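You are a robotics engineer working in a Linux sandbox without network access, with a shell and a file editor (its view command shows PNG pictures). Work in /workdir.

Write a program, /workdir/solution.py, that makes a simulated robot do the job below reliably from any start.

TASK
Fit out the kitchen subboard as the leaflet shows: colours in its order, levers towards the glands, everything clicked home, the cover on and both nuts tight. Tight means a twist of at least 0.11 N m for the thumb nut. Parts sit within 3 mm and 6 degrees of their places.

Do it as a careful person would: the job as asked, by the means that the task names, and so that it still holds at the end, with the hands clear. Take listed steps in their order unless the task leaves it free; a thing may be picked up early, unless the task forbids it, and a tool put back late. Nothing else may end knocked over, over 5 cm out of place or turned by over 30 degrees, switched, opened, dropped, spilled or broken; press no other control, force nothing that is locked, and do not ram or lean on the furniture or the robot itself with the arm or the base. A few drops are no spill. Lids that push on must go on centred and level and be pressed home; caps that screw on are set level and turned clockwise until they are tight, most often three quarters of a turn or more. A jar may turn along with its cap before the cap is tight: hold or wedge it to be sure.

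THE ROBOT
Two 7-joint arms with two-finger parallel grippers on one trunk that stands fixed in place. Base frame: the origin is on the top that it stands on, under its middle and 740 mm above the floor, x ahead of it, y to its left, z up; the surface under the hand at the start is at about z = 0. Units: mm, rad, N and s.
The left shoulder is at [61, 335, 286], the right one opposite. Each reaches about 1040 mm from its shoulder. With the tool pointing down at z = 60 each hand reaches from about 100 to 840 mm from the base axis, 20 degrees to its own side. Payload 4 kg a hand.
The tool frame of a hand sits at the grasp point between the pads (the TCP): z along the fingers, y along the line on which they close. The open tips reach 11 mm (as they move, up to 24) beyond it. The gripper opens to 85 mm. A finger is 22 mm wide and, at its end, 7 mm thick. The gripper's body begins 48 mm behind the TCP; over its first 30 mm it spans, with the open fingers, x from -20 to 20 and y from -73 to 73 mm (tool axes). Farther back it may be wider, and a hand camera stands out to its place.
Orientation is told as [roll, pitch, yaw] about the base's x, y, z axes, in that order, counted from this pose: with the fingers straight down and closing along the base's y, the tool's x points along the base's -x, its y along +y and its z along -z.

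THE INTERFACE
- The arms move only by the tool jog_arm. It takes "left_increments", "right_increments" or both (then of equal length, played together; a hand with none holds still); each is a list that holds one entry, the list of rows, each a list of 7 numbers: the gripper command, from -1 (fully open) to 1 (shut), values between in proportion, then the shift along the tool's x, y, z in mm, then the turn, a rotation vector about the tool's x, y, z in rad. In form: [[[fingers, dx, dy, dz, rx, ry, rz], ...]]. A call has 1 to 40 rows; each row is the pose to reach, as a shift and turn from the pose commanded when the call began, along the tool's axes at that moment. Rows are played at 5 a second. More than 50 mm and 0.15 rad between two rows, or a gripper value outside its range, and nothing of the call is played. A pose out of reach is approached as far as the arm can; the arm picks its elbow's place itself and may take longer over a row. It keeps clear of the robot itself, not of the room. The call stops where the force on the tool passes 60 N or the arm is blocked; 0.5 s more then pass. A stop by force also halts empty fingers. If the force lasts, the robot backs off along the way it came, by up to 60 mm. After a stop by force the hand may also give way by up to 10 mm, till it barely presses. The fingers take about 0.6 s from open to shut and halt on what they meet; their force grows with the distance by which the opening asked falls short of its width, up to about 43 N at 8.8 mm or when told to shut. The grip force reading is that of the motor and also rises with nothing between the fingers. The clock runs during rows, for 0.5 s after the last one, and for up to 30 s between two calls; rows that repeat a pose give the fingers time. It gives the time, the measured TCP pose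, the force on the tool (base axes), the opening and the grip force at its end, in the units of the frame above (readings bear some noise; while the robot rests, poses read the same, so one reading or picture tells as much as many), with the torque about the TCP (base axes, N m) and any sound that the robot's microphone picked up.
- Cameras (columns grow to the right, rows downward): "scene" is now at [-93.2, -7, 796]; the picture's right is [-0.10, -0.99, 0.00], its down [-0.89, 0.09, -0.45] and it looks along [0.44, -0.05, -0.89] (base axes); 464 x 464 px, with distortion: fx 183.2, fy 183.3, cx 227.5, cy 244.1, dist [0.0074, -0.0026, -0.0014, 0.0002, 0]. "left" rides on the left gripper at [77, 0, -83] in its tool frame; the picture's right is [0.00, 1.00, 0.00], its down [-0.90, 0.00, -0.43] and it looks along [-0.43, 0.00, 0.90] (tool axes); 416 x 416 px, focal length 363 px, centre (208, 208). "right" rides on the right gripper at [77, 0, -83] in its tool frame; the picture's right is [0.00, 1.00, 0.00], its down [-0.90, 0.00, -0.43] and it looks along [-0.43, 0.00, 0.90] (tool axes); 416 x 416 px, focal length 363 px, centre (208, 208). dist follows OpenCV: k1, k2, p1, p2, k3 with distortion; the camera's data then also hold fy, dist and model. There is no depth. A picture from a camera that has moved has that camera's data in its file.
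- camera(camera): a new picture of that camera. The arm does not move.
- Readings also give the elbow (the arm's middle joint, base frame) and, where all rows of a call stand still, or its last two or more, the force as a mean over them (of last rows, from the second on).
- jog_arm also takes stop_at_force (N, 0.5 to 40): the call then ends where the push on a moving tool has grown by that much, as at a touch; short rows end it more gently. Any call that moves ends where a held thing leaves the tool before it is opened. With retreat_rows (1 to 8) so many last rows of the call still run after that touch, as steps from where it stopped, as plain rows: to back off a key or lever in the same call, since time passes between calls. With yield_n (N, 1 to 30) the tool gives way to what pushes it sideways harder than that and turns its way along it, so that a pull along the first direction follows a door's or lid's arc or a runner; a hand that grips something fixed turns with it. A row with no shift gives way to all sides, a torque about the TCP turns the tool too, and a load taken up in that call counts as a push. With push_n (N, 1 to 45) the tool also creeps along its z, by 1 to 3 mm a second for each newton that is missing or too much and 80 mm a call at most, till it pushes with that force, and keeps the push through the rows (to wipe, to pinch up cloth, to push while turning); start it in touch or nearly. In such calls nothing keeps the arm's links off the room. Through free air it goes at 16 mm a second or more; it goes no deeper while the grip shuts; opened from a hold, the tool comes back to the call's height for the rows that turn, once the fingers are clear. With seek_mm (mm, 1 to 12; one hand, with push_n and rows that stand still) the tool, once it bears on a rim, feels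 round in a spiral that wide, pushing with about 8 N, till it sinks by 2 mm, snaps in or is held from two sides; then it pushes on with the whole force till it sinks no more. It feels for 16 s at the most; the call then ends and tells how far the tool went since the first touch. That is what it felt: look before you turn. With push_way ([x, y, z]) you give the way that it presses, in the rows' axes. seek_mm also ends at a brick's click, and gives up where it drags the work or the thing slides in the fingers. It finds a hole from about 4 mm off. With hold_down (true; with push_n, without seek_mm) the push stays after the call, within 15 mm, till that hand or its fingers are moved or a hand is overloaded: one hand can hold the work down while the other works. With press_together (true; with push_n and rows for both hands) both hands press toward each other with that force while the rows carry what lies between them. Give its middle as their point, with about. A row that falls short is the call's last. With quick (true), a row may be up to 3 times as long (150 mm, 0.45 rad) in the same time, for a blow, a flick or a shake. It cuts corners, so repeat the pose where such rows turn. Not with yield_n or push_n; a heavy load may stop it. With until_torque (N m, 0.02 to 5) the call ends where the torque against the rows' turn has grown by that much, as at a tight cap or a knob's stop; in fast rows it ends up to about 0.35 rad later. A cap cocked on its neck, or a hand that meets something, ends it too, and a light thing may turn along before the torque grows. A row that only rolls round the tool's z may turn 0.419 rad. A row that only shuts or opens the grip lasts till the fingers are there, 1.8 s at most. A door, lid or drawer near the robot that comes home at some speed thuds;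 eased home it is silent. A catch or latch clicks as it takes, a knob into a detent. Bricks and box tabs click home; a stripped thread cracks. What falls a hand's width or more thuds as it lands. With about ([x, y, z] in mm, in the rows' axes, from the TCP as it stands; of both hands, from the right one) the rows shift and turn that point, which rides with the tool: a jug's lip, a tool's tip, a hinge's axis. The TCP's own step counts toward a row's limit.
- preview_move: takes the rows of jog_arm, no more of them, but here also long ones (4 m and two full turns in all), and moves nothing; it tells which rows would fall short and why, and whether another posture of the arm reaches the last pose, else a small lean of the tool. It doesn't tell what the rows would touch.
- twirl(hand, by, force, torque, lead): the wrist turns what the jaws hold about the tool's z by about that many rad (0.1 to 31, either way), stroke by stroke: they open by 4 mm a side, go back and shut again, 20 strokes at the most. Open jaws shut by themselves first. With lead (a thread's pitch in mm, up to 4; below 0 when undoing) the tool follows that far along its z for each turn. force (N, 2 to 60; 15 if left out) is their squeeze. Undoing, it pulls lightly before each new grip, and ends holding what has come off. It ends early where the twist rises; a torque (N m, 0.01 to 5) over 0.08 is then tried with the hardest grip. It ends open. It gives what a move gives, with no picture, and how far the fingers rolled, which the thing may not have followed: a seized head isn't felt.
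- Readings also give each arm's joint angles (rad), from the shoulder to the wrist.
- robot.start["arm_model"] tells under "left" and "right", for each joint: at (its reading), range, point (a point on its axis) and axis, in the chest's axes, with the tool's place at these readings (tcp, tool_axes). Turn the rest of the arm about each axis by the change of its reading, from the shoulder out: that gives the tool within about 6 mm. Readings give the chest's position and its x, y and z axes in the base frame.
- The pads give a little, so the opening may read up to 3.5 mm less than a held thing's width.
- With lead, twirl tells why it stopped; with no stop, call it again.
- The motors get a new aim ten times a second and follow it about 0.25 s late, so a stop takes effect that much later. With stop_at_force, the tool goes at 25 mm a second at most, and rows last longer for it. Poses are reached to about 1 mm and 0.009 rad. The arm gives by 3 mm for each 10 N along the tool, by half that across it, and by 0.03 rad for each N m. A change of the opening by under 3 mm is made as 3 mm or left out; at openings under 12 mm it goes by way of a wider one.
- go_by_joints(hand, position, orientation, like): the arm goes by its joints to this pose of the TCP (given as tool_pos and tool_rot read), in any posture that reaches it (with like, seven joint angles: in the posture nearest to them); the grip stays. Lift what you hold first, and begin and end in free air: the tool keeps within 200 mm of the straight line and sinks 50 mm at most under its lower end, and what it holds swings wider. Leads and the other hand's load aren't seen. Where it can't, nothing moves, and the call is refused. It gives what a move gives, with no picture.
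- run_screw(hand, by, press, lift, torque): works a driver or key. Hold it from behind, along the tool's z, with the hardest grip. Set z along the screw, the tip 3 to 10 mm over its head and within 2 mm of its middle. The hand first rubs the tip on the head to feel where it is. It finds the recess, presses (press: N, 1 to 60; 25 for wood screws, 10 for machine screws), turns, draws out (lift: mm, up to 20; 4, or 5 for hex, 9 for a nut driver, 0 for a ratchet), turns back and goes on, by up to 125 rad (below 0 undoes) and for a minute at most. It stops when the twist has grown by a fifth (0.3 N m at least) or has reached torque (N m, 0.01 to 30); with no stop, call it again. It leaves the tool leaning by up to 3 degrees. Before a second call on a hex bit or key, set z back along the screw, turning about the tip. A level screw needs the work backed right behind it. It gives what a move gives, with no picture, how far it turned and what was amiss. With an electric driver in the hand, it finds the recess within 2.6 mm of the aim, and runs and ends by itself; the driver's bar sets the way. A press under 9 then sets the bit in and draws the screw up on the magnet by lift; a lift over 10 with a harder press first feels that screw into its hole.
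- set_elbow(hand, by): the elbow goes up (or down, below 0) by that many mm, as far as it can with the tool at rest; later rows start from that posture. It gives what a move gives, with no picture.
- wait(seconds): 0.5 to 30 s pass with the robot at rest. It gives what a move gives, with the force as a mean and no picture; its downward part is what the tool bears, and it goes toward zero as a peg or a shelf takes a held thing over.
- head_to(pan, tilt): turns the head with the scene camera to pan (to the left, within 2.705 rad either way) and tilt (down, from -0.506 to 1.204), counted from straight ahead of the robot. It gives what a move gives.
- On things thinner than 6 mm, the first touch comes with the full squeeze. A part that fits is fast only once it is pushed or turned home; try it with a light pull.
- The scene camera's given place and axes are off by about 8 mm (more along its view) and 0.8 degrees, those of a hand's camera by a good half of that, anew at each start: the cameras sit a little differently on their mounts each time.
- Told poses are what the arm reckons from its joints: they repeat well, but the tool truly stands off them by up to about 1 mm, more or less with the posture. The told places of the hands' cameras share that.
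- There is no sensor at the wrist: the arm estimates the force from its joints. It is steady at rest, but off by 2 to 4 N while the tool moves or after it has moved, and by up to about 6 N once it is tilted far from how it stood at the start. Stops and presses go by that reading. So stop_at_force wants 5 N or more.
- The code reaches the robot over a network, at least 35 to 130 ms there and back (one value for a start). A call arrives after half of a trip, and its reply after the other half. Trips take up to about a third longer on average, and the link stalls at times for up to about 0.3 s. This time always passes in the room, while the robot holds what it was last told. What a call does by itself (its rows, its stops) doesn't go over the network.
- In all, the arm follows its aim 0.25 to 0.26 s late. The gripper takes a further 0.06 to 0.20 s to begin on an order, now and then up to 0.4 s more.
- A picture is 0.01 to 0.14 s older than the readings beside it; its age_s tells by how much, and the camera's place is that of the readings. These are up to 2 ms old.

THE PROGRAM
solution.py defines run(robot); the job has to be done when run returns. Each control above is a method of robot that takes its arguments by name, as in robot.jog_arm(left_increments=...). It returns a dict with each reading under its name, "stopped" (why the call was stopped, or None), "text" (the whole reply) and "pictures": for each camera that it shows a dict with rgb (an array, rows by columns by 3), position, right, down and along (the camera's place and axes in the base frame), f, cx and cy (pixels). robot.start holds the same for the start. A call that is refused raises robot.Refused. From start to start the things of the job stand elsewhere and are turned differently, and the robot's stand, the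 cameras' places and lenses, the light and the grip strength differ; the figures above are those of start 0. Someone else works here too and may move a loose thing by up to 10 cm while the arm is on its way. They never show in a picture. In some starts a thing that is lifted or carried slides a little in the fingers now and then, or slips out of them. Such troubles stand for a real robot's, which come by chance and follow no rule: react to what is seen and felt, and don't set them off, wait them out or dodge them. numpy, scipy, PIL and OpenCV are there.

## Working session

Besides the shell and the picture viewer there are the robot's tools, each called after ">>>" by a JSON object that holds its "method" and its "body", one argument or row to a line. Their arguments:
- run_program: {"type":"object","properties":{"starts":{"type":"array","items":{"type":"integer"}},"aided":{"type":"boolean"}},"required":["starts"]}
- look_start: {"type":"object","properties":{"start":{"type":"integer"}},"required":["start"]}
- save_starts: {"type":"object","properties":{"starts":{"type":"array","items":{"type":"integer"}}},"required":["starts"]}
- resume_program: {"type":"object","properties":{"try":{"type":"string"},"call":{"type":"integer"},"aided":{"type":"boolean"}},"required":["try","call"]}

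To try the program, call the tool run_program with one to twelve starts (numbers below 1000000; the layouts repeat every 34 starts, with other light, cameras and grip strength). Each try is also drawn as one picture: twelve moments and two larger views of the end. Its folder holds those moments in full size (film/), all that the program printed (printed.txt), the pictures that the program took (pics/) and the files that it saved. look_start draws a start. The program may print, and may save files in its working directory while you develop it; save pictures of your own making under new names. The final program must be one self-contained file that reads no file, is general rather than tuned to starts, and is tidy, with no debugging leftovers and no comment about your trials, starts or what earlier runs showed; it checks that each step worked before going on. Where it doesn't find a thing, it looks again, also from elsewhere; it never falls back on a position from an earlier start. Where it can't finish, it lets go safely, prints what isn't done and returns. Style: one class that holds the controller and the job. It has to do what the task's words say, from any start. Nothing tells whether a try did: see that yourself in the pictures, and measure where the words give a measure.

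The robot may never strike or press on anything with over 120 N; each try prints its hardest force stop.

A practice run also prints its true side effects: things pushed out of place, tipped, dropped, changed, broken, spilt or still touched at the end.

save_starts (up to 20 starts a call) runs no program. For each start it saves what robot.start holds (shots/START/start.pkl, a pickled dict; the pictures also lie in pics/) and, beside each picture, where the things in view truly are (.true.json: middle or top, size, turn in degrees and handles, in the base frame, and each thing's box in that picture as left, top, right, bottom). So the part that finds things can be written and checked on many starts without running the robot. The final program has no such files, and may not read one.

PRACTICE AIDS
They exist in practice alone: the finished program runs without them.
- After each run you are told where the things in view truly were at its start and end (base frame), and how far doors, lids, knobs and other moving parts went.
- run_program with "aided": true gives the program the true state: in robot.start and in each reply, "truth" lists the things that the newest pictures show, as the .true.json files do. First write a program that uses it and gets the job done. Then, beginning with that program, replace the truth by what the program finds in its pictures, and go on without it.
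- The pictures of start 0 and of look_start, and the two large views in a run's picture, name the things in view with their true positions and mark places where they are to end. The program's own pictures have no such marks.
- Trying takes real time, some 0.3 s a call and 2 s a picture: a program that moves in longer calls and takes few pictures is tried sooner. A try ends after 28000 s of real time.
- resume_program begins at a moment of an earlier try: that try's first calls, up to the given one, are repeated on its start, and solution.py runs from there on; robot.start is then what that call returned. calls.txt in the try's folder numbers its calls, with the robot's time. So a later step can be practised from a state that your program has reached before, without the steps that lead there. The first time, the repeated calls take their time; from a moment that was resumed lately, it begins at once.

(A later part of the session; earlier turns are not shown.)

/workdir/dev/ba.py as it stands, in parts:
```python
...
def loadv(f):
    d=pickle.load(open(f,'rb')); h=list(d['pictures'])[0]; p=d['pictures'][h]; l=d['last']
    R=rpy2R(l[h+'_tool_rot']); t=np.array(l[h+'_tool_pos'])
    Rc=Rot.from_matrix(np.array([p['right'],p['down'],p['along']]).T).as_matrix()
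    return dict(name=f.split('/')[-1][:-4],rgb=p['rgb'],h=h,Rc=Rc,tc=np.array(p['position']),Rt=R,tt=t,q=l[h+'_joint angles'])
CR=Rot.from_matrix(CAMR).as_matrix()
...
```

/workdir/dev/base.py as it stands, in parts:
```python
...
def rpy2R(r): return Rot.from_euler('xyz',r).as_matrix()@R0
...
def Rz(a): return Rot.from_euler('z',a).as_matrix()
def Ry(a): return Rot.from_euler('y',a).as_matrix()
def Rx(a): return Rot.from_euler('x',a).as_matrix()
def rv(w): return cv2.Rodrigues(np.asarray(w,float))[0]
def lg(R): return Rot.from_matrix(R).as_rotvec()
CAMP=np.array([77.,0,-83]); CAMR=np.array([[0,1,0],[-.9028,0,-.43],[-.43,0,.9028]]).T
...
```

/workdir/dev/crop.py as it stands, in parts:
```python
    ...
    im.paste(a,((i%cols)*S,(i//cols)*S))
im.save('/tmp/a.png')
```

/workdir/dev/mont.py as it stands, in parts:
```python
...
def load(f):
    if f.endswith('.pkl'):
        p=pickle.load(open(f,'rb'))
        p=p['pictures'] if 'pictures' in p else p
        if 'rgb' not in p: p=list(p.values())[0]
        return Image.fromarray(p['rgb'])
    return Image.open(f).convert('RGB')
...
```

```bash
cd /workdir; cat > /tmp/t.py <<'E'
import sys,glob;sys.path.insert(0,'/workdir/dev')
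from ba import *
for run in ['004','005']:
  for f in sorted(glob.glob(f'runs/{run}_start0/*.pkl'))[::2]:
    v=loadv(f)
    print(v['name'],v['tt'],'d',np.round(v['tc']-v['tt']-v['Rt']@CAMP,1),np.round(1000*lg(v['Rc']@(v['Rt']@CR).T),1))
for s in range(20):
    d=pickle.load(open(f'shots/{s}/start.pkl','rb'))
    print(s,*[(np.round(d['pictures'][h]['position']-d[h+'_tool_pos']-rpy2R(d[h+'_tool_rot'])@CAMP,1), np.round(np.array(d['arm_model'][h]['tcp'])@np.array(d['chest axes'])+d['chest position']-d[h+'_tool_pos'],1)) for h in('left','right')])
E
python3 /tmp/t.py | sed 's/array//g'
```

```text
det0 [239.8 -84.6 109.1] d [ 1.4  0.1 -0.2] [ 0.1  0.8 -0.4]
det2 [ 291.3 -124.2  108.9] d [ 1.5 -0.1  0.3] [-0.7  0.4 -0.4]
det4 [430.2 -85.3 109.3] d [ 1.1  0.  -0.2] [-2.1 -0.5 -0.9]
det6 [404.9 -68.2 111.7] d [ 1.2  0.  -0. ] [-1.3  0.4  0.1]
det8 [ 344.3 -152.8  130.8] d [1.4 0.1 0.2] [-1.8  0.1  0.2]
ebar1 [521.8 242.3  77.8] d [ 1.5 -0.2  0.1] [-0.8  0.3  0.2]
ebar3 [524.5 240.1  78.4] d [1.1 0.4 0.1] [-0.7 -0.5 -0.6]
enc1 [345.1 -67.8 303.8] d [ 1.2 -0.1 -0.1] [-1.2  0.  -1. ]
enc3 [336.4 -84.9 303.7] d [ 1.2  0.1 -0.1] [-0.6  1.4  0.4]
enc5 [345.   14.2 211. ] d [1.3 0.1 0.2] [ 0.   0.1 -0.5]
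enc7 [274.2 -15.1 211.5] d [ 1.2  0.4 -0.1] [-1.7  0.6 -1. ]
end1 [628.1 243.4  75.8] d [ 1.3 -0.  -0.3] [ 0.5  0.4 -1.1]
main0 [398.4 321.7 174.2] d [ 1.2  0.2 -0. ] [-0.7 -0.4 -1.3]
main2 [406.  322.1 173. ] d [ 1.3  0.1 -0.2] [0.5 0.2 0.6]
saf0 [266.  367.1 149.6] d [1.1 0.2 0.1] [-1.5 -0.3 -0.3]
saf2 [275.1 366.8 147.4] d [ 1.1  0.2 -0.2] [-1.7  1.9  0.1]
brk0 [139.5  -8.2 150. ] d [-0.8  0.3 -0.7] [ 0.7  1.  -0.1]
brk2 [153.8 -48.5 150.3] d [-1.1  0.2 -0.5] [ 0.3  0.8 -1. ]
cov0 [ 410.5 -449.1  269.6] d [-0.5  0.1 -0.5] [ 0.2  0.7 -0.8]
cov2 [ 398.  -540.7  251.5] d [-0.6  0.4 -0.3] [-0.4  1.6  0.1]
cov4 [ 448.2 -448.2  264. ] d [-0.7  0.1 -0.5] [-0.7  1.5 -1.2]
covd1 [ 397.4 -375.   129.4] d [-0.6  0.  -0.6] [-1.2  0.6 -1.3]
enc1 [344.9 -67.3 303.6] d [-0.7  0.  -0.5] [-0.6  1.1 -0.6]
enc3 [336.6 -85.1 304.3] d [-0.8  0.2 -0.5] [-0.6  0.6 -0.5]
enc5 [ 344.5 -185.1  210.9] d [-0.5  0.6 -0.2] [-0.3  1.3 -0.3]
gl0 [ 230.8 -215.8   44.8] d [-0.7  0.4 -0.6] [ 0.  -0.9 -0.2]
gl3 [ 196.8 -219.5   56.7] d [-0.7 -0.  -0.2] [-0.5  0.  -0.5]
nut0 [ 444.7 -274.9   42.7] d [-0.9  0.3 -0.6] [-0.4 -0.1 -1.4]
nut2 [ 415.3 -280.2   54.3] d [-0.5 -0.  -0.4] [-0.1  1.2 -1.1]
0 (([ 1.5,  0. , -0.2]), ([ 0. , -0.1, -0. ])) (([-0.7,  0.3, -0.3]), ([-0.1, -0.1,  0.3]))
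1 (([ 0.6,  0.7, -0.1]), ([-0.1,  0.4,  0. ])) (([-0.1,  0. , -0.2]), ([0.1, 0.3, 0.1]))
2 (([ 0.2, -1.2, -0.1]), ([-0.1, -0. ,  0. ])) (([ 0.7,  0.8, -0.4]), ([ 0.3,  0.1, -0.1]))
3 (([ 0.4, -1. ,  0.2]), ([ 0.1, -0.2,  0.2])) (([ 0.2,  0.5, -0.5]), ([-0.1, -0.3, -0.1]))
4 (([0.3, 0.8, 0. ]), ([ 0.2, -0.1,  0.2])) (([-0.8, -0.3, -0.8]), ([ 0. ,  0.1, -0.1]))
5 (([-1.2,  0. , -0.2]), ([-0.1, -0.3, -0.1])) (([ 0.9, -0.3, -0.3]), ([ 0. , -0.1, -0.1]))
6 (([ 0.7,  0.4, -0.1]), ([-0.2,  0.2, -0.2])) (([-0.2, -0.1, -0.1]), ([-0.1, -0.1, -0.2]))
7 (([ 0.5,  0.9, -0. ]), ([0. , 0.1, 0.1])) (([-0.1, -0.7, -0.3]), ([-0.2, -0.2,  0.2]))
8 (([-0.1, -1. ,  0. ]), ([ 0.1, -0. ,  0. ])) (([ 0.4,  0.6, -0.5]), ([ 0.1,  0. , -0.1]))
9 (([-0.9,  0.1,  0. ]), ([-0.1, -0. , -0.1])) (([ 0.5, -0.7, -0.8]), ([-0.2, -0.2, -0.3]))
10 (([ 0.3, -1.1, -0.2]), ([-0.1, -0. , -0.2])) (([ 0.2,  0.8, -0.4]), ([0.1, 0.2, 0. ]))
11 (([ 0.1, -1.1, -0.1]), ([ 0.3, -0. ,  0.1])) (([ 0.5,  0.2, -0.4]), ([0.1, 0.1, 0. ]))
12 (([0.1, 0.7, 0.1]), ([-0.1, -0.1, -0.1])) (([-0.4, -0.5, -0.2]), ([ 0.1, -0. , -0.1]))
13 (([ 0.6, -1. ,  0.2]), ([-0.1,  0.3,  0.4])) (([-0.3,  0.7, -0.5]), ([-0.3,  0.1,  0.1]))
14 (([-0.4,  0.8, -0.3]), ([-0.2, -0.5, -0.4])) (([ 0.2, -0.6, -0.3]), ([ 0.1, -0.3, -0.2]))
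15 (([-2.4,  0.8, -0.8]), ([0.2, 0.1, 0. ])) (([ 2.3, -0.6, -4. ]), ([ 0.3, -0. ,  0. ]))
16 (([ 0.9,  0.9, -0.2]), ([-0.2, -0. ,  0.3])) (([-0.4, -0.2, -0.5]), ([-0.1,  0.1,  0.1]))
17 (([0.9, 0.9, 0.1]), ([-0.3,  0.1,  0. ])) (([-0.8, -0.1, -0.6]), ([-0.4,  0.2, -0. ]))
18 (([ 0.7,  1. , -0.2]), ([-0. ,  0. ,  0.1])) (([-0.2, -0.6, -0.3]), ([-0.1, -0.1,  0.1]))
19 (([ 0.5, -0.9, -0.2]), ([ 0.3, -0. ,  0.1])) (([-0.1,  0.7, -0.4]), ([0.2, 0.1, 0.1]))
```

```bash
cd /workdir; cat > dev/meas.py <<'E'
import sys,glob;sys.path.insert(0,'/workdir/dev')
from ba import *
CAL={'left':np.array([4.593,-3.879,7.003,-0.147,0.806,0.034]),'right':np.array([-2.327,4.48,-4.316,-1.938,-0.434,-1.599])}
def L(run,name):
    v=loadv(f'/workdir/runs/{run}_start0/{name}.pkl'); x=CAL[v['h']]
    v['R']=v['Rc']@rv(x[3:]/300); v['t']=v['tc']+v['Rc']@x[:3]; return v
def ortho(v,o,ex,ey,xr,yr,s,grid=10,gam=.8):
    xs=np.arange(xr[0],xr[1],1/s); ys=np.arange(yr[1],yr[0],-1/s)
    P=np.array(o)+xs[None,:,None]*np.array(ex)+ys[:,None,None]*np.array(ey)
    c=(P-v['t'])@v['R']; u=(c[...,:2]/c[...,2:]*363+207.5).astype('float32')
    im=cv2.remap((255*(v['rgb']/255.)**gam).astype('uint8'),u[...,0],u[...,1],cv2.INTER_CUBIC)
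    for x in np.arange(np.ceil(xr[0]/grid)*grid,xr[1],grid):
        px=int(round((x-xr[0])*s)); cv2.putText(im,'%d'%x,(px-8,10),0,.35,(255,0,0))
        for y in np.arange(np.ceil(yr[0]/grid)*grid,yr[1],grid):
            py=int(round((yr[1]-y)*s)); cv2.circle(im,(px,py),1,(255,0,0),-1); cv2.putText(im,'%d'%y,(0,py+3),0,.35,(255,0,0))
    return im
def save(im,f='/tmp/a.png'): cv2.imwrite(f,im[...,::-1])
E
cat > /tmp/t.py <<'E'
import sys;sys.path.insert(0,'/workdir/dev')
from meas import *
ims=[]
for z in (3,30):
    a=[ortho(L('004',n),(345,-85,z),(0,-1,0),(1,0,0),(-160,160),(-105,105),3) for n in('enc0','enc3')]
    ims.append(np.hstack(a))
save(np.vstack(ims))
E
python3 /tmp/t.py
```

```text
(no output)
```

View /tmp/a.png

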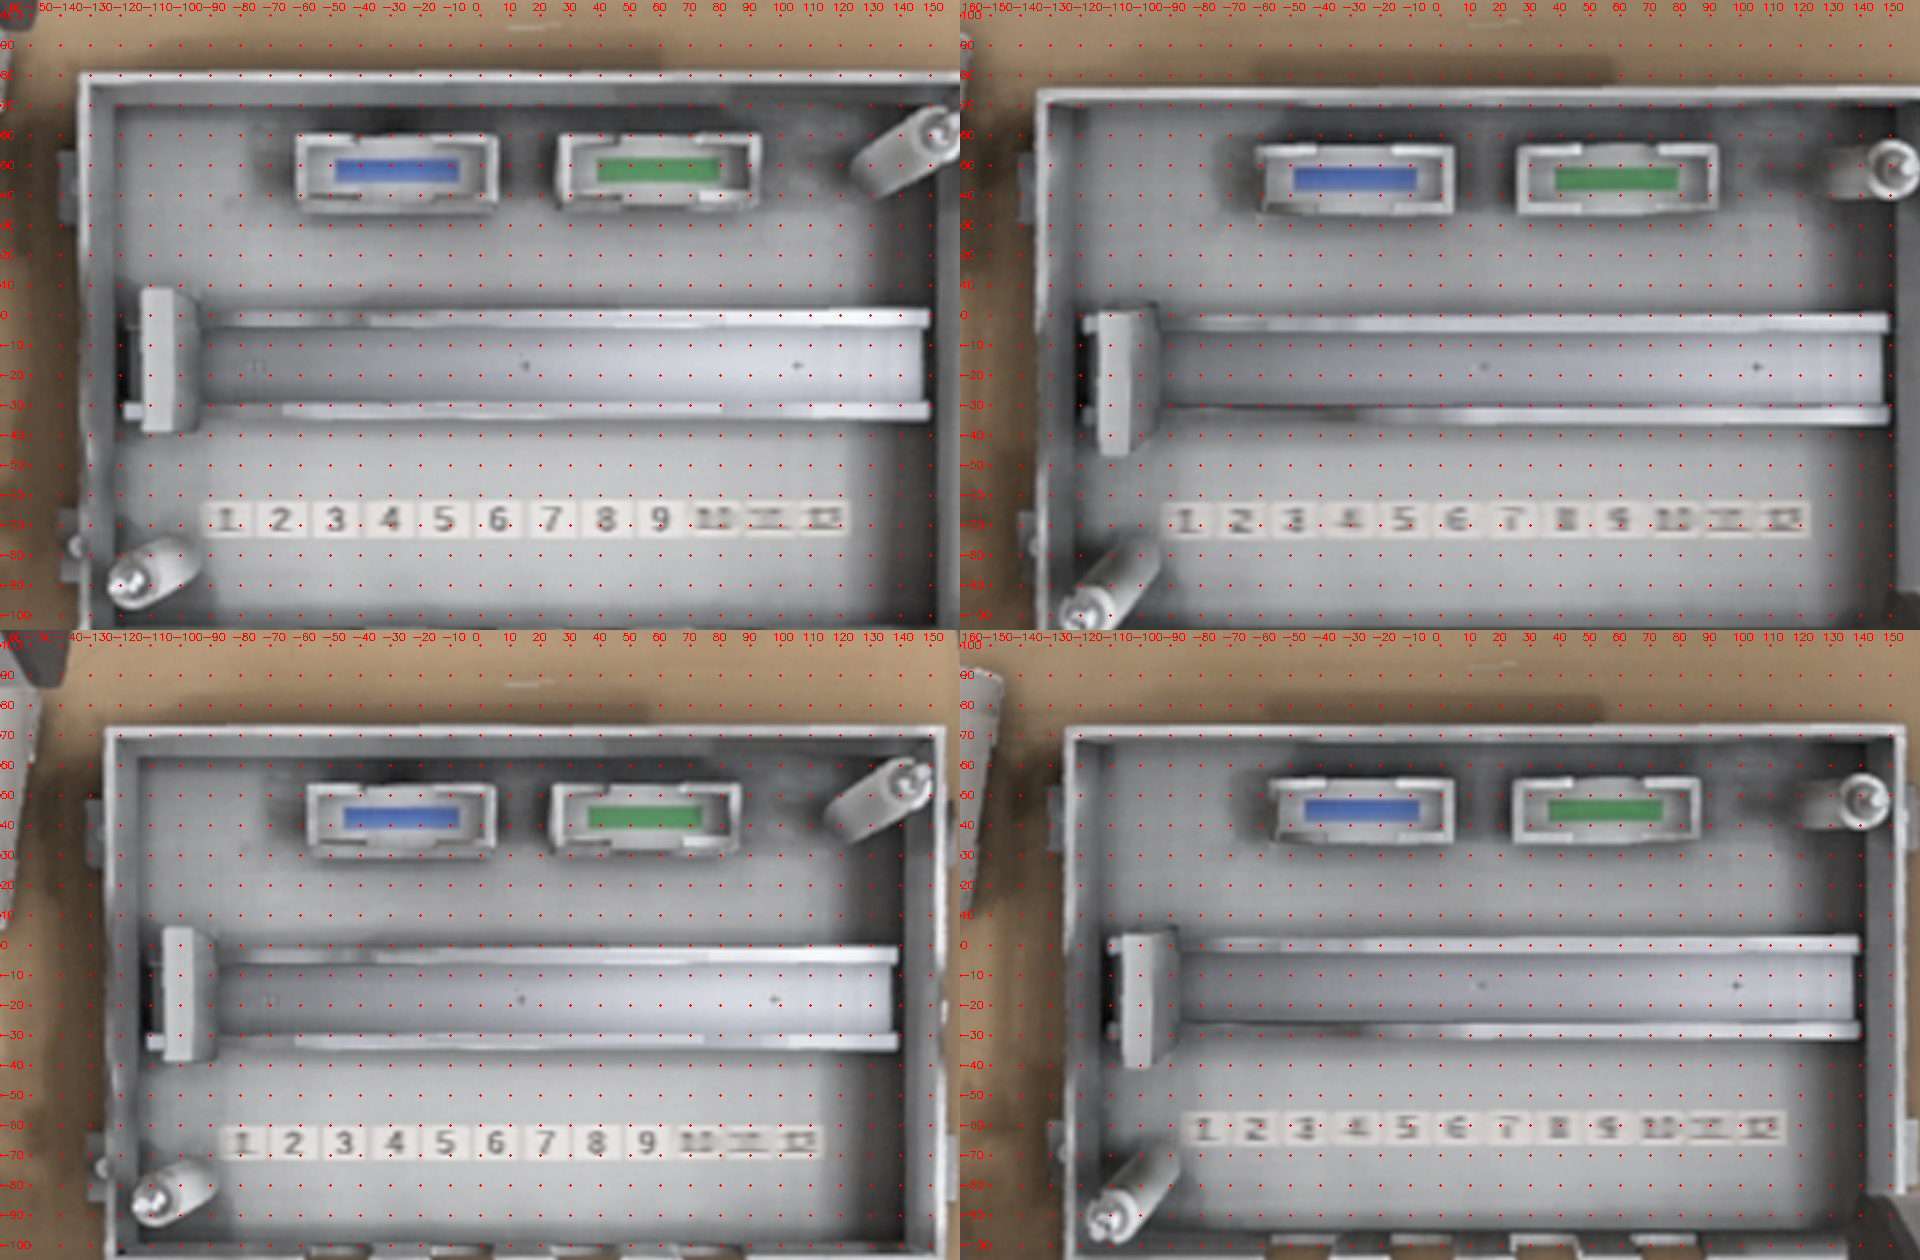

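```bash
cd /workdir; cat > dev/pfit.py <<'E'
# parametric edge fitting (development only)
import sys;sys.path.insert(0,'/workdir/dev')
from meas import *
def ext(poly,z0,z1,mat,axis=2):
    poly=np.array(poly,float); n=len(poly)
    V=np.r_[np.c_[poly,np.full(n,z0)],np.c_[poly,np.full(n,z1)]]
    V=V[:,{2:[0,1,2],0:[2,0,1],1:[0,2,1]}[axis]]
    E=[(i,(i+1)%n) for i in range(n)]+[(n+i,n+(i+1)%n) for i in range(n)]+[(i,n+i) for i in range(n)]
    F=[(0,1,2),(n,n+1,n+2)]+[(i,(i+1)%n,n+i) for i in range(n)]
    N=np.array([np.cross(V[b]-V[a],V[c]-V[a]) for a,b,c in F]); N/=np.linalg.norm(N,axis=1)[:,None]
    c=(N*V[[f[0] for f in F]]).sum(1); s=np.sign(c-N@V.mean(0))
    return dict(V=V,E=np.array(E),N=N*s[:,None],c=c*s,mat=mat,round=n>8)
def box(x0,x1,y0,y1,z0,z1,mat='a'): return ext([(x0,y0),(x1,y0),(x1,y1),(x0,y1)],z0,z1,mat)
def cyl(x,y,r,z0,z1,mat='a',n=20): a=np.arange(n)*2*np.pi/n; return ext(np.c_[x+r*np.cos(a),y+r*np.sin(a)],z0,z1,mat)
def cast(S,o,d):
    N=np.vstack([s['N'] for s in S]); c=np.concatenate([s['c'] for s in S]); st=np.cumsum([0]+[len(s['c']) for s in S])[:-1]
    den=d@N.T; den[abs(den)<1e-9]=1e-9; t=(c-N@o)/den
    ti=np.where(den<0,t,-1e9); a=np.maximum.reduceat(ti,st,axis=1); b=np.minimum.reduceat(np.where(den>0,t,1e9),st,axis=1)
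    a=np.where((a<b)&(a>0),a,1e6); k=a.argmin(1); dep=a.min(1)
    pl=np.abs(ti-dep[:,None]).argmin(1)
    return dep,np.where(dep<1e5,k,-1),N[pl]
def edges(S): return np.vstack([s['V'][s['E'][:,0]] for s in S]),np.vstack([s['V'][s['E'][:,1]] for s in S]),np.concatenate([np.full(len(s['E']),i) for i,s in enumerate(S)])
def proj(P,R,t): c=(P-t)@R; return c[:,:2]/c[:,2:]*363+207.5,c[:,2]
def samples(S,R,t,sp=3):
    A,B,own=edges(S); n=np.maximum(1,(np.linalg.norm(B-A,axis=1)/sp).astype(int))
    e=np.repeat(np.arange(len(A)),n); f=np.concatenate([(np.arange(k)+.5)/k for k in n])
    P=A[e]+(B-A)[e]*f[:,None]; u,z=proj(P,R,t); u2,_=proj(P+.01*(B-A)[e]/np.linalg.norm((B-A)[e],axis=1)[:,None],R,t)
    d=u2-u; ln=np.linalg.norm(d,axis=1); d/=ln[:,None]+1e-12; nn=np.c_[-d[:,1],d[:,0]]
    ok=(u>5).all(1)&(u<410).all(1)&(z>20)&(ln*z/363/.01>.3)&~((u[:,1]>270)&((u[:,0]<110)|(u[:,0]>320)))
    e,f,u,z,nn=e[ok],f[ok],u[ok],z[ok],nn[ok]
    r=[cast(S,t,np.c_[(u+s*.3*nn-207.5)/363,np.ones(len(u))]@R.T) for s in(-1,1)]
    mats=np.array([s['mat'] for s in S]+['-'])
    near=np.minimum(r[0][0],r[1][0])
    ok=(abs(near-z)<1.2)&((mats[r[0][1]]!=mats[r[1][1]])|((r[0][2]*r[1][2]).sum(1)<.8)|(abs(r[0][0]-r[1][0])>3))
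    return e[ok],f[ok],u[ok],nn[ok]
def search(v,u,nn,R):
    if 'img' not in v:
        im=cv2.cvtColor(v['rgb'].astype('float32')/255,cv2.COLOR_RGB2Lab); im[...,1:]*=2; v['img']=im
    s=np.arange(-R-1,R+1.01,.25); tg=np.c_[nn[:,1],-nn[:,0]]; pr=0
    for k in(-1,0,1):
        q=(u[:,None]+s[None,:,None]*nn[:,None]+k*tg[:,None]).astype('float32')
        pr=pr+cv2.remap(v['img'],q[...,0],q[...,1],cv2.INTER_CUBIC)/3
    g=np.linalg.norm(pr[:,4:]-pr[:,:-4],axis=2); s=s[2:-2]
    pk=(g[:,1:-1]>=g[:,:-2])&(g[:,1:-1]>g[:,2:]); sc=np.where(pk,np.sqrt(g[:,1:-1])*np.exp(-.5*(s[1:-1]/R*1.5)**2),0)
    i=sc.argmax(1)+1; j=np.arange(len(u)); a,b,c=g[j,i-1],g[j,i],g[j,i+1]
    return s[i]+.25*.5*(a-c)/np.minimum(a-2*b+c,-1e-6),np.where(sc.max(1)>0,b,0)
def objR(P): return Rz(np.radians(P.get('yaw',0)))@Ry(np.radians(P.get('ry',0)))@Rx(np.radians(P.get('rx',0))),np.array([P.get('X',0),P.get('Y',0),P.get('Z',0)])
def vcam(v,P,i):
    x=CAL[v['h']]+np.array([P.get(v['h'][0]+'c%d'%k,0) for k in range(6)])
    R=v['Rc']@rv(x[3:]/300); t=v['tc']+v['Rc']@x[:3]+np.array([P.get(v['h'][0]+'o%d'%k,0) for k in range(3)])+np.array([P.get('v%d_%d'%(i,k),0) for k in range(3)])
    Ro,to=objR(P); return Ro.T@R,Ro.T@(t-to)
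def fit(model,P,free,V,radii=(4,3,2,2,1.5,1.5),sp=3,perview=True,ming=3):
    P=dict(P); free=list(free); pri={k:.3 for k in free}
    if perview:
        for i in range(len(V)):
            for k in range(3): P['v%d_%d'%(i,k)]=0; free.append('v%d_%d'%(i,k)); pri[free[-1]]=30
    for k in free: P.setdefault(k,0.)
    P0=dict(P)
    for R in radii:
        S=model(P); D=[]
        for i,v in enumerate(V):
            e,f,u,nn=samples(S,*vcam(v,P,i),sp)
            if len(e)==0: continue
            off,g=search(v,u,nn,R); k=g>ming
            D.append((i,e[k],f[k],(u[k]*nn[k]).sum(1)+off[k],nn[k],np.minimum(g[k],15)/15))
        def res(P):
            A,B,_=edges(model(P)); return np.concatenate([(proj(A[e]+(B-A)[e]*f[:,None],*vcam(V[i],P,i))[0]*nn).sum(1)-tg for i,e,f,tg,nn,w in D])
        w0=np.concatenate([d[5] for d in D]); r=res(P); J=np.array([(res(dict(P,**{k:P[k]+.01}))-r)/.01 for k in free]).T
        dx=np.zeros(len(free)); pw=np.array([pri[k] for k in free]); x0=np.array([P[k]-P0[k] for k in free])
        for _ in range(6):
            w=w0/(1+((r+J@dx)/(R*.25))**2); H=J.T@(J*w[:,None])+np.diag(pw*.3); dx=-np.linalg.solve(H,J.T@(w*r)+pw*.3*(x0*(pw>1)))
        for k,d in zip(free,dx): P[k]+=d
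    sd=np.sqrt(np.diag(np.linalg.inv(H)))*.5
    print('n',len(r),'med',np.median(abs(r+J@dx)).round(3),' '.join('%s=%.2f(%.2f)'%(k,P[k],s) for k,s in zip(free,sd) if k[0]!='v' or '_' not in k))
    if perview: print('view offsets sd',np.std([[P['v%d_%d'%(i,k)] for k in range(3)] for i in range(len(V))],axis=0))
    return P
def draw(model,P,V,idx,cols=2,S=900,c=208,f='/tmp/a.png',sp=1.5):
    out=[]
    for i in idx:
        v=V[i]; s=S/(2*c); e,ff,u,nn=samples(model(P),*vcam(v,P,i),sp)
        ce=np.array([208,208]) if c==208 else np.clip(u.mean(0).astype(int),c,416-c)
        im=cv2.resize((255*(v['rgb']/255.)**.75).astype('uint8')[ce[1]-c:ce[1]+c,ce[0]-c:ce[0]+c],(S,S),interpolation=cv2.INTER_CUBIC)
        for p in ((u+.5-(ce-c))*s-.5): cv2.circle(im,(int(p[0]*16),int(p[1]*16)),12,(255,0,0),-1,cv2.LINE_AA,4)
        out.append(im[::-1,::-1])
    while len(out)%cols: out.append(out[0]*0)
    save(np.vstack([np.hstack(out[k:k+cols]) for k in range(0,len(out),cols)]),f)
E
cat > dev/m_enc.py <<'E'
from pfit import *
def enc(p):
    g=type('o',(),p); W,D,H,T=g.W,g.D,g.H,g.T
    S=[box(-W,W,-D,D,0,g.F),box(-W,W,D-T,D,0,H),box(-W,-W+T,-D,D,0,H),box(W-T,W,-D,D,0,H),box(-W,W,-D,-D+T,0,g.NZ)]
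    xs=[-W]+[g.NX+g.NP*k+s*g.NW for k in(-1.5,-.5,.5,1.5) for s in(-1,1)]+[W]
    S+=[box(xs[k],xs[k+1],-D,-D+T,0,H) for k in range(0,10,2)]
    S+=[box(-g.RL,g.RL,g.RY+s*g.RO,g.RY+s*g.RI,g.RZ-1,g.RZ,'r') for s in(-1,1)]+[box(-g.RL,g.RL,g.RY-g.RI,g.RY+g.RI,0,g.F+1,'r')]
    S+=[box(g.S0,g.S1,g.RY-g.SY,g.RY+g.SY,g.RZ-3,g.SZ)]
    S+=[box(g.L0,g.L1,g.LA,g.LB,0,g.F+.2,'l')]
    for cx in(g.B1,g.B2):
        y=g.BY
        S+=[box(cx-g.BL,cx+g.BL,y-g.BD,y+g.BD,0,g.BF),box(cx-g.CL,cx+g.CL,y-g.CD,y+g.CD,0,g.BF+.1,'c')]
        for s in(-1,1):
            S+=[box(cx+s*g.BI,cx+s*g.BL,y-g.BD,y+g.BD,0,g.BH)]+[box(cx+s*g.BG,cx+s*g.BL,y+t*g.BJ,y+t*g.BD,0,g.BH) for t in(-1,1)]
    for x,y in((g.P1X,g.P1Y),(g.P2X,g.P2Y)): S+=[cyl(x,y,g.PR,0,g.PH),cyl(x,y,g.QR,0,g.QH,'r')]
    return S
P=dict(X=328,Y=-100,yaw=-90,W=140,D=90,H=30,T=3,F=3,NZ=12,NX=0,NP=40,NW=11,RL=131,RY=0,RO=17.5,RI=12.5,RZ=10.5,S0=-117,S1=-108.5,SY=22,SZ=40,L0=-108,L1=108,LA=-57,LB=-45,B1=-42,B2=42,BY=62,BL=32,BD=11,BF=14,CL=20,CD=4,BI=28.5,BH=22,BG=13,BJ=7.5,P1X=-118,P1Y=-66,P2X=118,P2Y=66,PR=8,PH=58,QR=3,QH=72)
if __name__=='__main__':
    V=[L('004',n) for n in ['enc%d'%i for i in range(9)]+['det%d'%i for i in range(9)]]+[L('005','enc%d'%i) for i in range(7)]
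    cal=['lc%d'%k for k in range(6)]+['rc%d'%k for k in range(6)]+['ro0','ro1','ro2']
    P=fit(enc,P,list(P)+cal,V,radii=(5,4,4,3,3,2,2,1.5,1.5))
    pickle.dump(P,open('/workdir/dev/enc.pk','wb'))
    draw(enc,P,V,[9,14,16,17])
E
cd dev; time python3 m_enc.py
```

```text
n 37556 med 0.191 X=328.09(0.04) Y=-100.00(0.04) yaw=-90.05(0.02) W=140.25(0.06) D=90.17(0.04) H=29.08(0.07) T=3.02(0.01) F=3.34(0.07) NZ=9.16(0.08) NX=-0.04(0.03) NP=42.08(0.03) NW=11.20(0.02) RL=131.50(0.06) RY=-0.03(0.01) RO=17.63(0.01) RI=12.64(0.01) RZ=10.74(0.06) S0=-117.91(0.06) S1=-108.53(0.05) SY=21.83(0.04) SZ=39.05(0.08) L0=-107.26(0.11) L1=108.07(0.08) LA=-57.13(0.03) LB=-45.04(0.02) B1=-42.09(0.03) B2=42.00(0.03) BY=62.08(0.03) BL=31.64(0.02) BD=10.67(0.01) BF=17.15(0.07) CL=19.88(0.04) CD=3.82(0.01) BI=28.49(0.03) BH=21.06(0.07) BG=12.07(0.04) BJ=7.55(0.02) P1X=-116.23(0.05) P1Y=-64.10(0.03) P2X=116.05(0.06) P2Y=64.03(0.04) PR=8.34(0.02) PH=56.22(0.09) QR=2.14(0.02) QH=70.30(0.08) lc0=0.08(0.07) lc1=-0.19(0.07) lc2=0.23(0.13) lc3=-0.08(0.05) lc4=-0.11(0.07) lc5=0.63(0.11) rc0=0.03(0.12) rc1=-0.47(0.15) rc2=-1.01(0.30) rc3=-0.43(0.08) rc4=-0.04(0.08) rc5=0.30(0.12) ro0=2.63(0.08) ro1=0.31(0.08) ro2=-0.83(0.28)
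view offsets sd [0.145 0.129 0.161]
real	0m26.398s
user	0m37.577s
sys	0m1.849s
```

View /tmp/a.png

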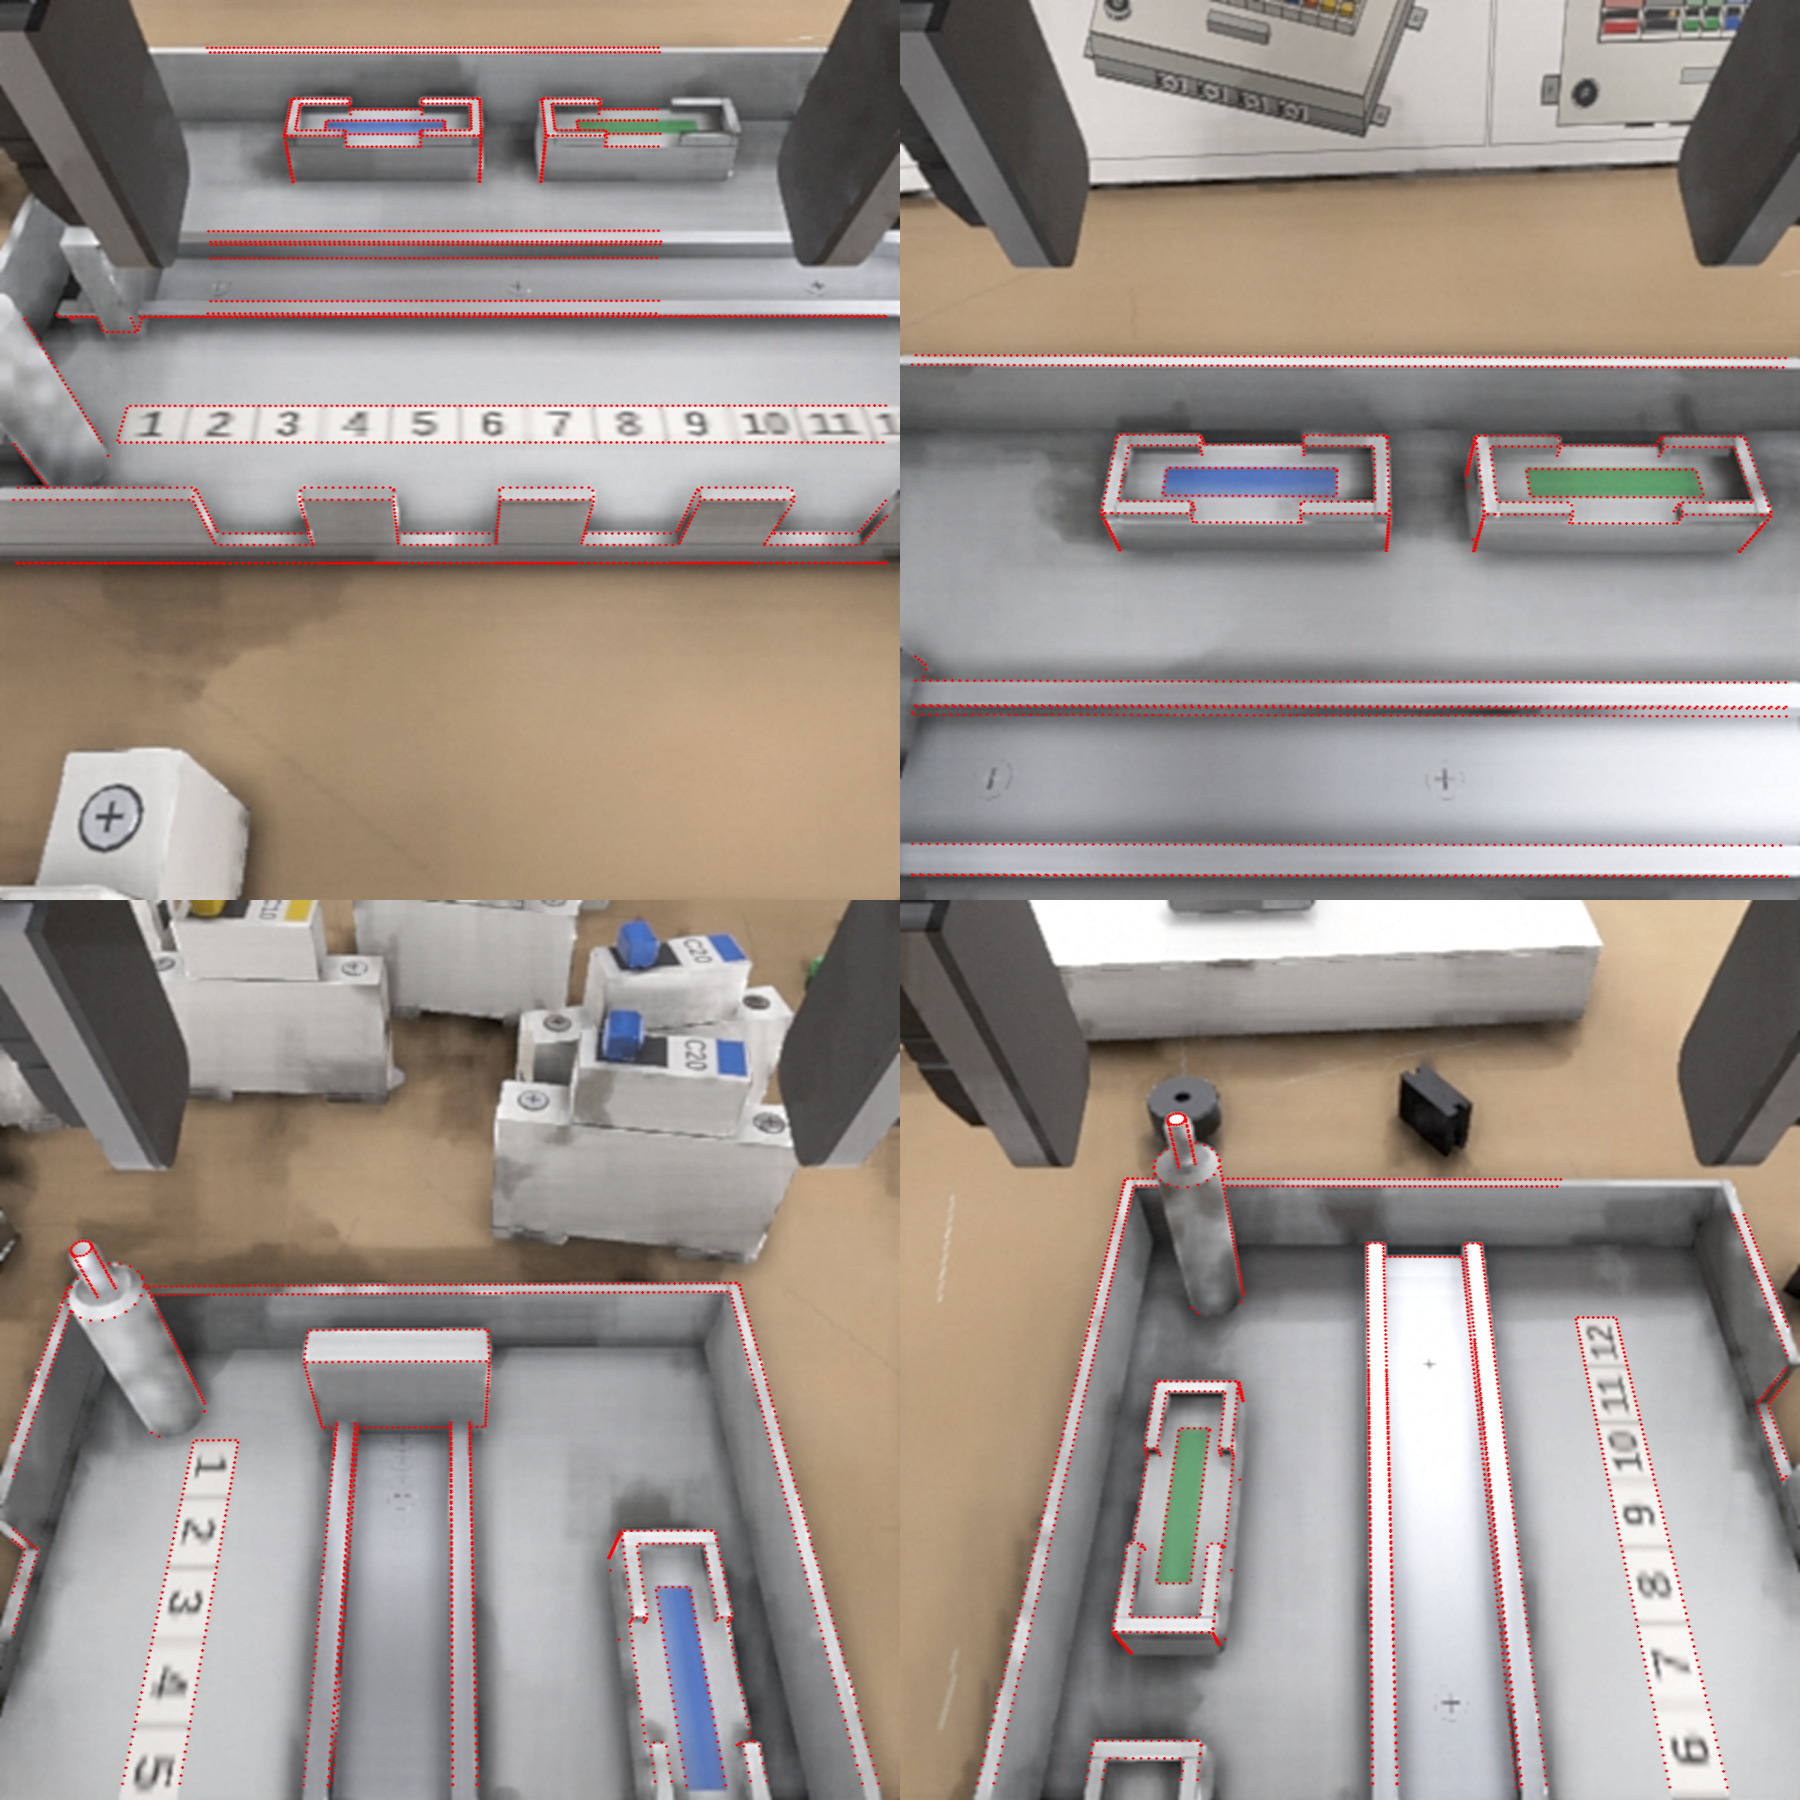

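```bash
cd /workdir/dev; cat > m_parts.py <<'E'
from pfit import *
E=pickle.load(open('enc.pk','rb')); C={k:v for k,v in E.items() if k[:2] in('lc','rc','ro')}
def mod(p):
    g=type('o',(),p); w=g.w
    S=[box(-w,w,-g.l,g.l,g.f,g.s),box(-w,w,-g.n,g.n,g.s-1,g.t),box(-g.lw,g.lw,g.l0,g.l1,g.t,g.lz,'c'),box(-g.cw,g.cw,g.c0,g.c1,g.t-1,g.t+.1,'c'),box(-g.cw,g.cw,g.k0,g.k1,g.t-1,g.t+.1,'k')]
    for s in(-1,1): S.append(ext([(s*g.fi,g.f),(s*g.fi,g.ch),(s*(g.fi+g.ch),0),(s*(g.l-g.ch),0),(s*g.l,g.ch),(s*g.l,g.f)],-w,w,'a',0))
    return S
P=dict(C,X=375,Y=322,yaw=-90,w=17.8,l=42.5,f=5,s=50,n=22.5,t=68,lw=15,l0=-16,l1=-8,lz=76,cw=16.5,c0=13.5,c1=21,k0=-18,k1=0,fi=18,ch=1.5)
V=[L('004','main%d'%i) for i in range(4)]
fr=[k for k in P if k not in C and k!='ch']
P=fit(mod,P,fr,V,sp=1.5); draw(mod,P,V,[0,1,3],3,600,100,'/tmp/1.png')
Pm={k:v for k,v in P.items() if k[0]!='v'}
# lying safety module
P=dict(Pm,X=243-38*np.cos(np.radians(101)),Y=367-38*np.sin(np.radians(101)),Z=17.8,yaw=101,ry=90)
V=[L('004','saf%d'%i) for i in range(4)]
P=fit(mod,P,['X','Y','yaw'],V,(8,6,4,3),sp=1.5,perview=False);P=fit(mod,P,['X','Y','Z','yaw','w','l','f','s','n','fi','ch','l0','l1','lz'],V,sp=1); draw(mod,P,V,[0,1,3],3,600,100,'/tmp/2.png')
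P=dict(Pm,X=139,Y=-32,yaw=-89,w=8.8,lw=6,cw=7.5)
V=[L('005','brk%d'%i) for i in range(4)]
P=fit(mod,P,fr,V,sp=1.5); draw(mod,P,V,[0,1,2],3,600,100,'/tmp/3.png')
cv2.imwrite('/tmp/a.png',np.vstack([cv2.imread('/tmp/%d.png'%i) for i in(1,2,3)]))
E
python3 m_parts.py
cat > m_small.py <<'E'
from pfit import *
E=pickle.load(open('enc.pk','rb')); C={k:v for k,v in E.items() if k[:2] in('lc','rc','ro')}
def bar(p):
    g=type('o',(),p); return [box(-g.l,g.l,-g.w,g.w,0,g.h,'c'),box(-g.bl,g.bl,-g.bw,g.bw,g.h,g.t,'b')]
P=dict(C,l=28,w=7,h=12,bl=26,bw=4,t=20,yaw=37,rx=90,Z=7,X=523-10.5*np.sin(np.radians(37)),Y=241+10.5*np.cos(np.radians(37)))
V=[L('004','ebar%d'%i) for i in range(4)]
P=fit(bar,P,['X','Y','yaw'],V,(8,6,4,3),sp=1.5,perview=False);P=fit(bar,P,['X','Y','Z','yaw','l','w','h','bl','bw','t'],V,sp=1); draw(bar,P,V,[0,2,3],3,450,80,'/tmp/1.png')
def brk(p):
    g=type('o',(),p); S=[box(-g.w,g.w,-g.l,g.l,g.f,g.t)]
    for s in(-1,1): S.append(ext([(s*g.fi,g.f),(s*g.fi,g.ch),(s*(g.fi+g.ch),0),(s*(g.fo-g.ch),0),(s*g.fo,g.ch),(s*g.fo,g.f)],-g.w,g.w,'a',0))
    return S
P=dict(C,w=5,l=24,f=5,t=33,fi=18,fo=26,ch=1.5,yaw=102,ry=90,Z=5,X=629-17*np.cos(np.radians(102)),Y=242-17*np.sin(np.radians(102)))
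V=[L('004','end%d'%i) for i in (1,2)]
P=fit(brk,P,['X','Y','yaw'],V,(8,6,4,3),sp=1.5,perview=False,ming=1.5);P=fit(brk,P,['X','Y','Z','yaw','l','w','f','t','fi','fo','ch'],V,sp=.7,ming=1.5); draw(brk,P,V,[0,1,1],3,450,80,'/tmp/2.png')
def gl(p):
    g=type('o',(),p); return [box(-g.i,g.i,-g.w,g.w,0,g.h),box(-g.l,g.l,g.g,g.w,0,g.h),box(-g.l,g.l,-g.w,-g.g,0,g.h)]
P=dict(C,X=201,Y=-216,yaw=137,l=14,i=10.8,w=5.5,g=2,h=20)
V=[L('005','gl%d'%i) for i in (0,2,3)]
P=fit(gl,P,['X','Y','yaw'],V,(8,6,4,3),sp=1,perview=False);P=fit(gl,P,['X','Y','yaw','l','w','i','g','h'],V,sp=.5); draw(gl,P,V,[0,1,2],3,450,55,'/tmp/3.png')
def nut(p):
    g=type('o',(),p); return [cyl(0,0,g.r,g.a,g.h),cyl(0,0,g.i,g.a,g.h+.05,'k'),cyl(0,0,g.b,0,g.a)]
P=dict(C,X=416,Y=-292,r=12.7,a=4,h=16,i=3.2,b=7)
V=[L('005','nut%d'%i) for i in (0,1,2)]
P=fit(nut,P,['X','Y'],V,(12,8,6,4,3),sp=1,perview=False);P=fit(nut,P,['X','Y','r','a','h','i'],V,sp=.5); draw(nut,P,V,[0,1,2],3,450,55,'/tmp/4.png')
cv2.imwrite('/tmp/b.png',np.vstack([cv2.imread('/tmp/%d.png'%i) for i in(1,2,3,4)]))
def cov(p):
    g=type('o',(),p); S=[box(-g.W,g.W,s*g.wy,s*g.D,g.H-3,g.H) for s in(-1,1)]+[box(s*g.wx,s*g.W,-g.D,g.D,g.H-3,g.H) for s in(-1,1)]
    S+=[box(-g.W,g.W,s*(g.D-3),s*g.D,0,g.H) for s in(-1,1)]+[box(s*(g.W-3),s*g.W,-g.D,g.D,0,g.H) for s in(-1,1)]
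    S+=[box(-g.rl,g.rl,s*g.r0,s*g.r1,g.H,g.rz) for s in(-1,1)]+[cyl(s*g.hx,s*g.hy,g.hr,g.H-1,g.H+.05,'k') for s in(-1,1)]
    return S
P=dict(C,X=398,Y=-449,yaw=4,W=140,D=90,H=30,wx=109,wy=23.5,rl=30,r0=48,r1=58,rz=46,hx=116,hy=64,hr=4)
V=[L('005',n) for n in ['cov%d'%i for i in range(5)]+['covd0','covd1']]
P=fit(cov,P,[k for k in P if k not in C],V,(6,5,4,3,2,2,1.5),sp=2); draw(cov,P,V,[0,2,5,6],2,700,208,'/tmp/c.png')
E
python3 m_small.py
```

```text
n 1755 med 0.215 X=376.15(0.09) Y=321.70(0.09) yaw=-90.21(0.04) w=17.76(0.02) l=42.46(0.03) f=4.04(0.18) s=48.27(0.12) n=20.82(0.04) t=67.23(0.11) lw=14.87(0.06) l0=-17.23(0.05) l1=-7.17(0.05) lz=73.83(0.14) cw=15.67(0.04) c0=13.78(0.04) c1=20.77(0.04) k0=-17.55(0.06) k1=0.93(0.04) fi=17.78(0.23)
view offsets sd [0.152 0.127 0.21 ]
n 1380 med 0.718 X=250.51(0.02) Y=330.49(0.02) yaw=100.83(0.03)
n 2188 med 0.264 X=250.72(0.09) Y=330.29(0.09) Z=18.34(0.15) yaw=100.85(0.02) w=17.40(0.07) l=42.18(0.03) f=4.86(0.04) s=48.56(0.03) n=22.27(0.03) fi=18.58(0.04) ch=0.33(0.04) l0=-11.25(0.10) l1=-7.85(0.15) lz=74.54(0.12)
view offsets sd [0.444 0.224 0.405]
n 1412 med 0.259 X=141.00(0.09) Y=-32.37(0.09) yaw=-89.32(0.04) w=8.68(0.02) l=42.41(0.04) f=3.88(0.16) s=47.95(0.11) n=21.89(0.04) t=67.20(0.10) lw=5.76(0.05) l0=-17.29(0.08) l1=-7.48(0.06) lz=74.63(0.14) cw=8.16(0.03) c0=10.48(0.06) c1=20.94(0.05) k0=-18.06(0.10) k1=0.97(0.05) fi=17.64(0.22)
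view offsets sd [0.078 0.172 0.179]
n 759 med 0.812 X=518.69(0.02) Y=248.48(0.02) yaw=37.04(0.05)
n 1118 med 0.284 X=517.90(0.09) Y=249.69(0.09) Z=6.57(0.19) yaw=36.84(0.04) l=28.34(0.04) w=6.10(0.05) h=13.49(0.03) bl=25.92(0.05) bw=3.73(0.06) t=21.13(0.04)
view offsets sd [0.288 0.153 0.131]
n 362 med 0.774 X=631.86(0.05) Y=225.65(0.03) yaw=101.34(0.10)
n 823 med 0.299 X=633.80(0.17) Y=225.63(0.13) Z=3.97(0.30) yaw=102.27(0.06) l=25.58(0.06) w=4.70(0.06) f=5.30(0.05) t=33.69(0.08) fi=17.82(0.10) fo=25.95(0.08) ch=1.62(0.10)
view offsets sd [0.202 0.016 0.156]
n 527 med 0.385 X=202.46(0.02) Y=-215.47(0.02) yaw=136.79(0.10)
n 1102 med 0.136 X=202.38(0.10) Y=-215.42(0.10) yaw=136.62(0.06) l=14.08(0.02) w=5.57(0.01) i=10.64(0.04) g=1.86(0.03) h=18.37(0.09)
view offsets sd [0.169 0.062 0.075]
n 54 med 0.992 X=416.20(0.08) Y=-292.54(0.09)
n 113 med 0.397 X=417.09(0.13) Y=-292.07(0.14) r=12.57(0.07) a=3.09(0.35) h=14.54(0.23) i=4.63(0.05)
view offsets sd [0.054 0.09  0.018]
n 10817 med 0.179 X=399.27(0.06) Y=-448.21(0.06) yaw=4.00(0.00) W=140.07(0.04) D=90.13(0.02) H=31.37(0.06) wx=109.05(0.04) wy=23.22(0.01) rl=28.71(0.05) r0=47.22(0.03) r1=57.23(0.04) rz=44.32(0.07) hx=116.11(0.05) hy=64.01(0.04) hr=3.79(0.03)
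view offsets sd [0.259 0.272 0.276]
```

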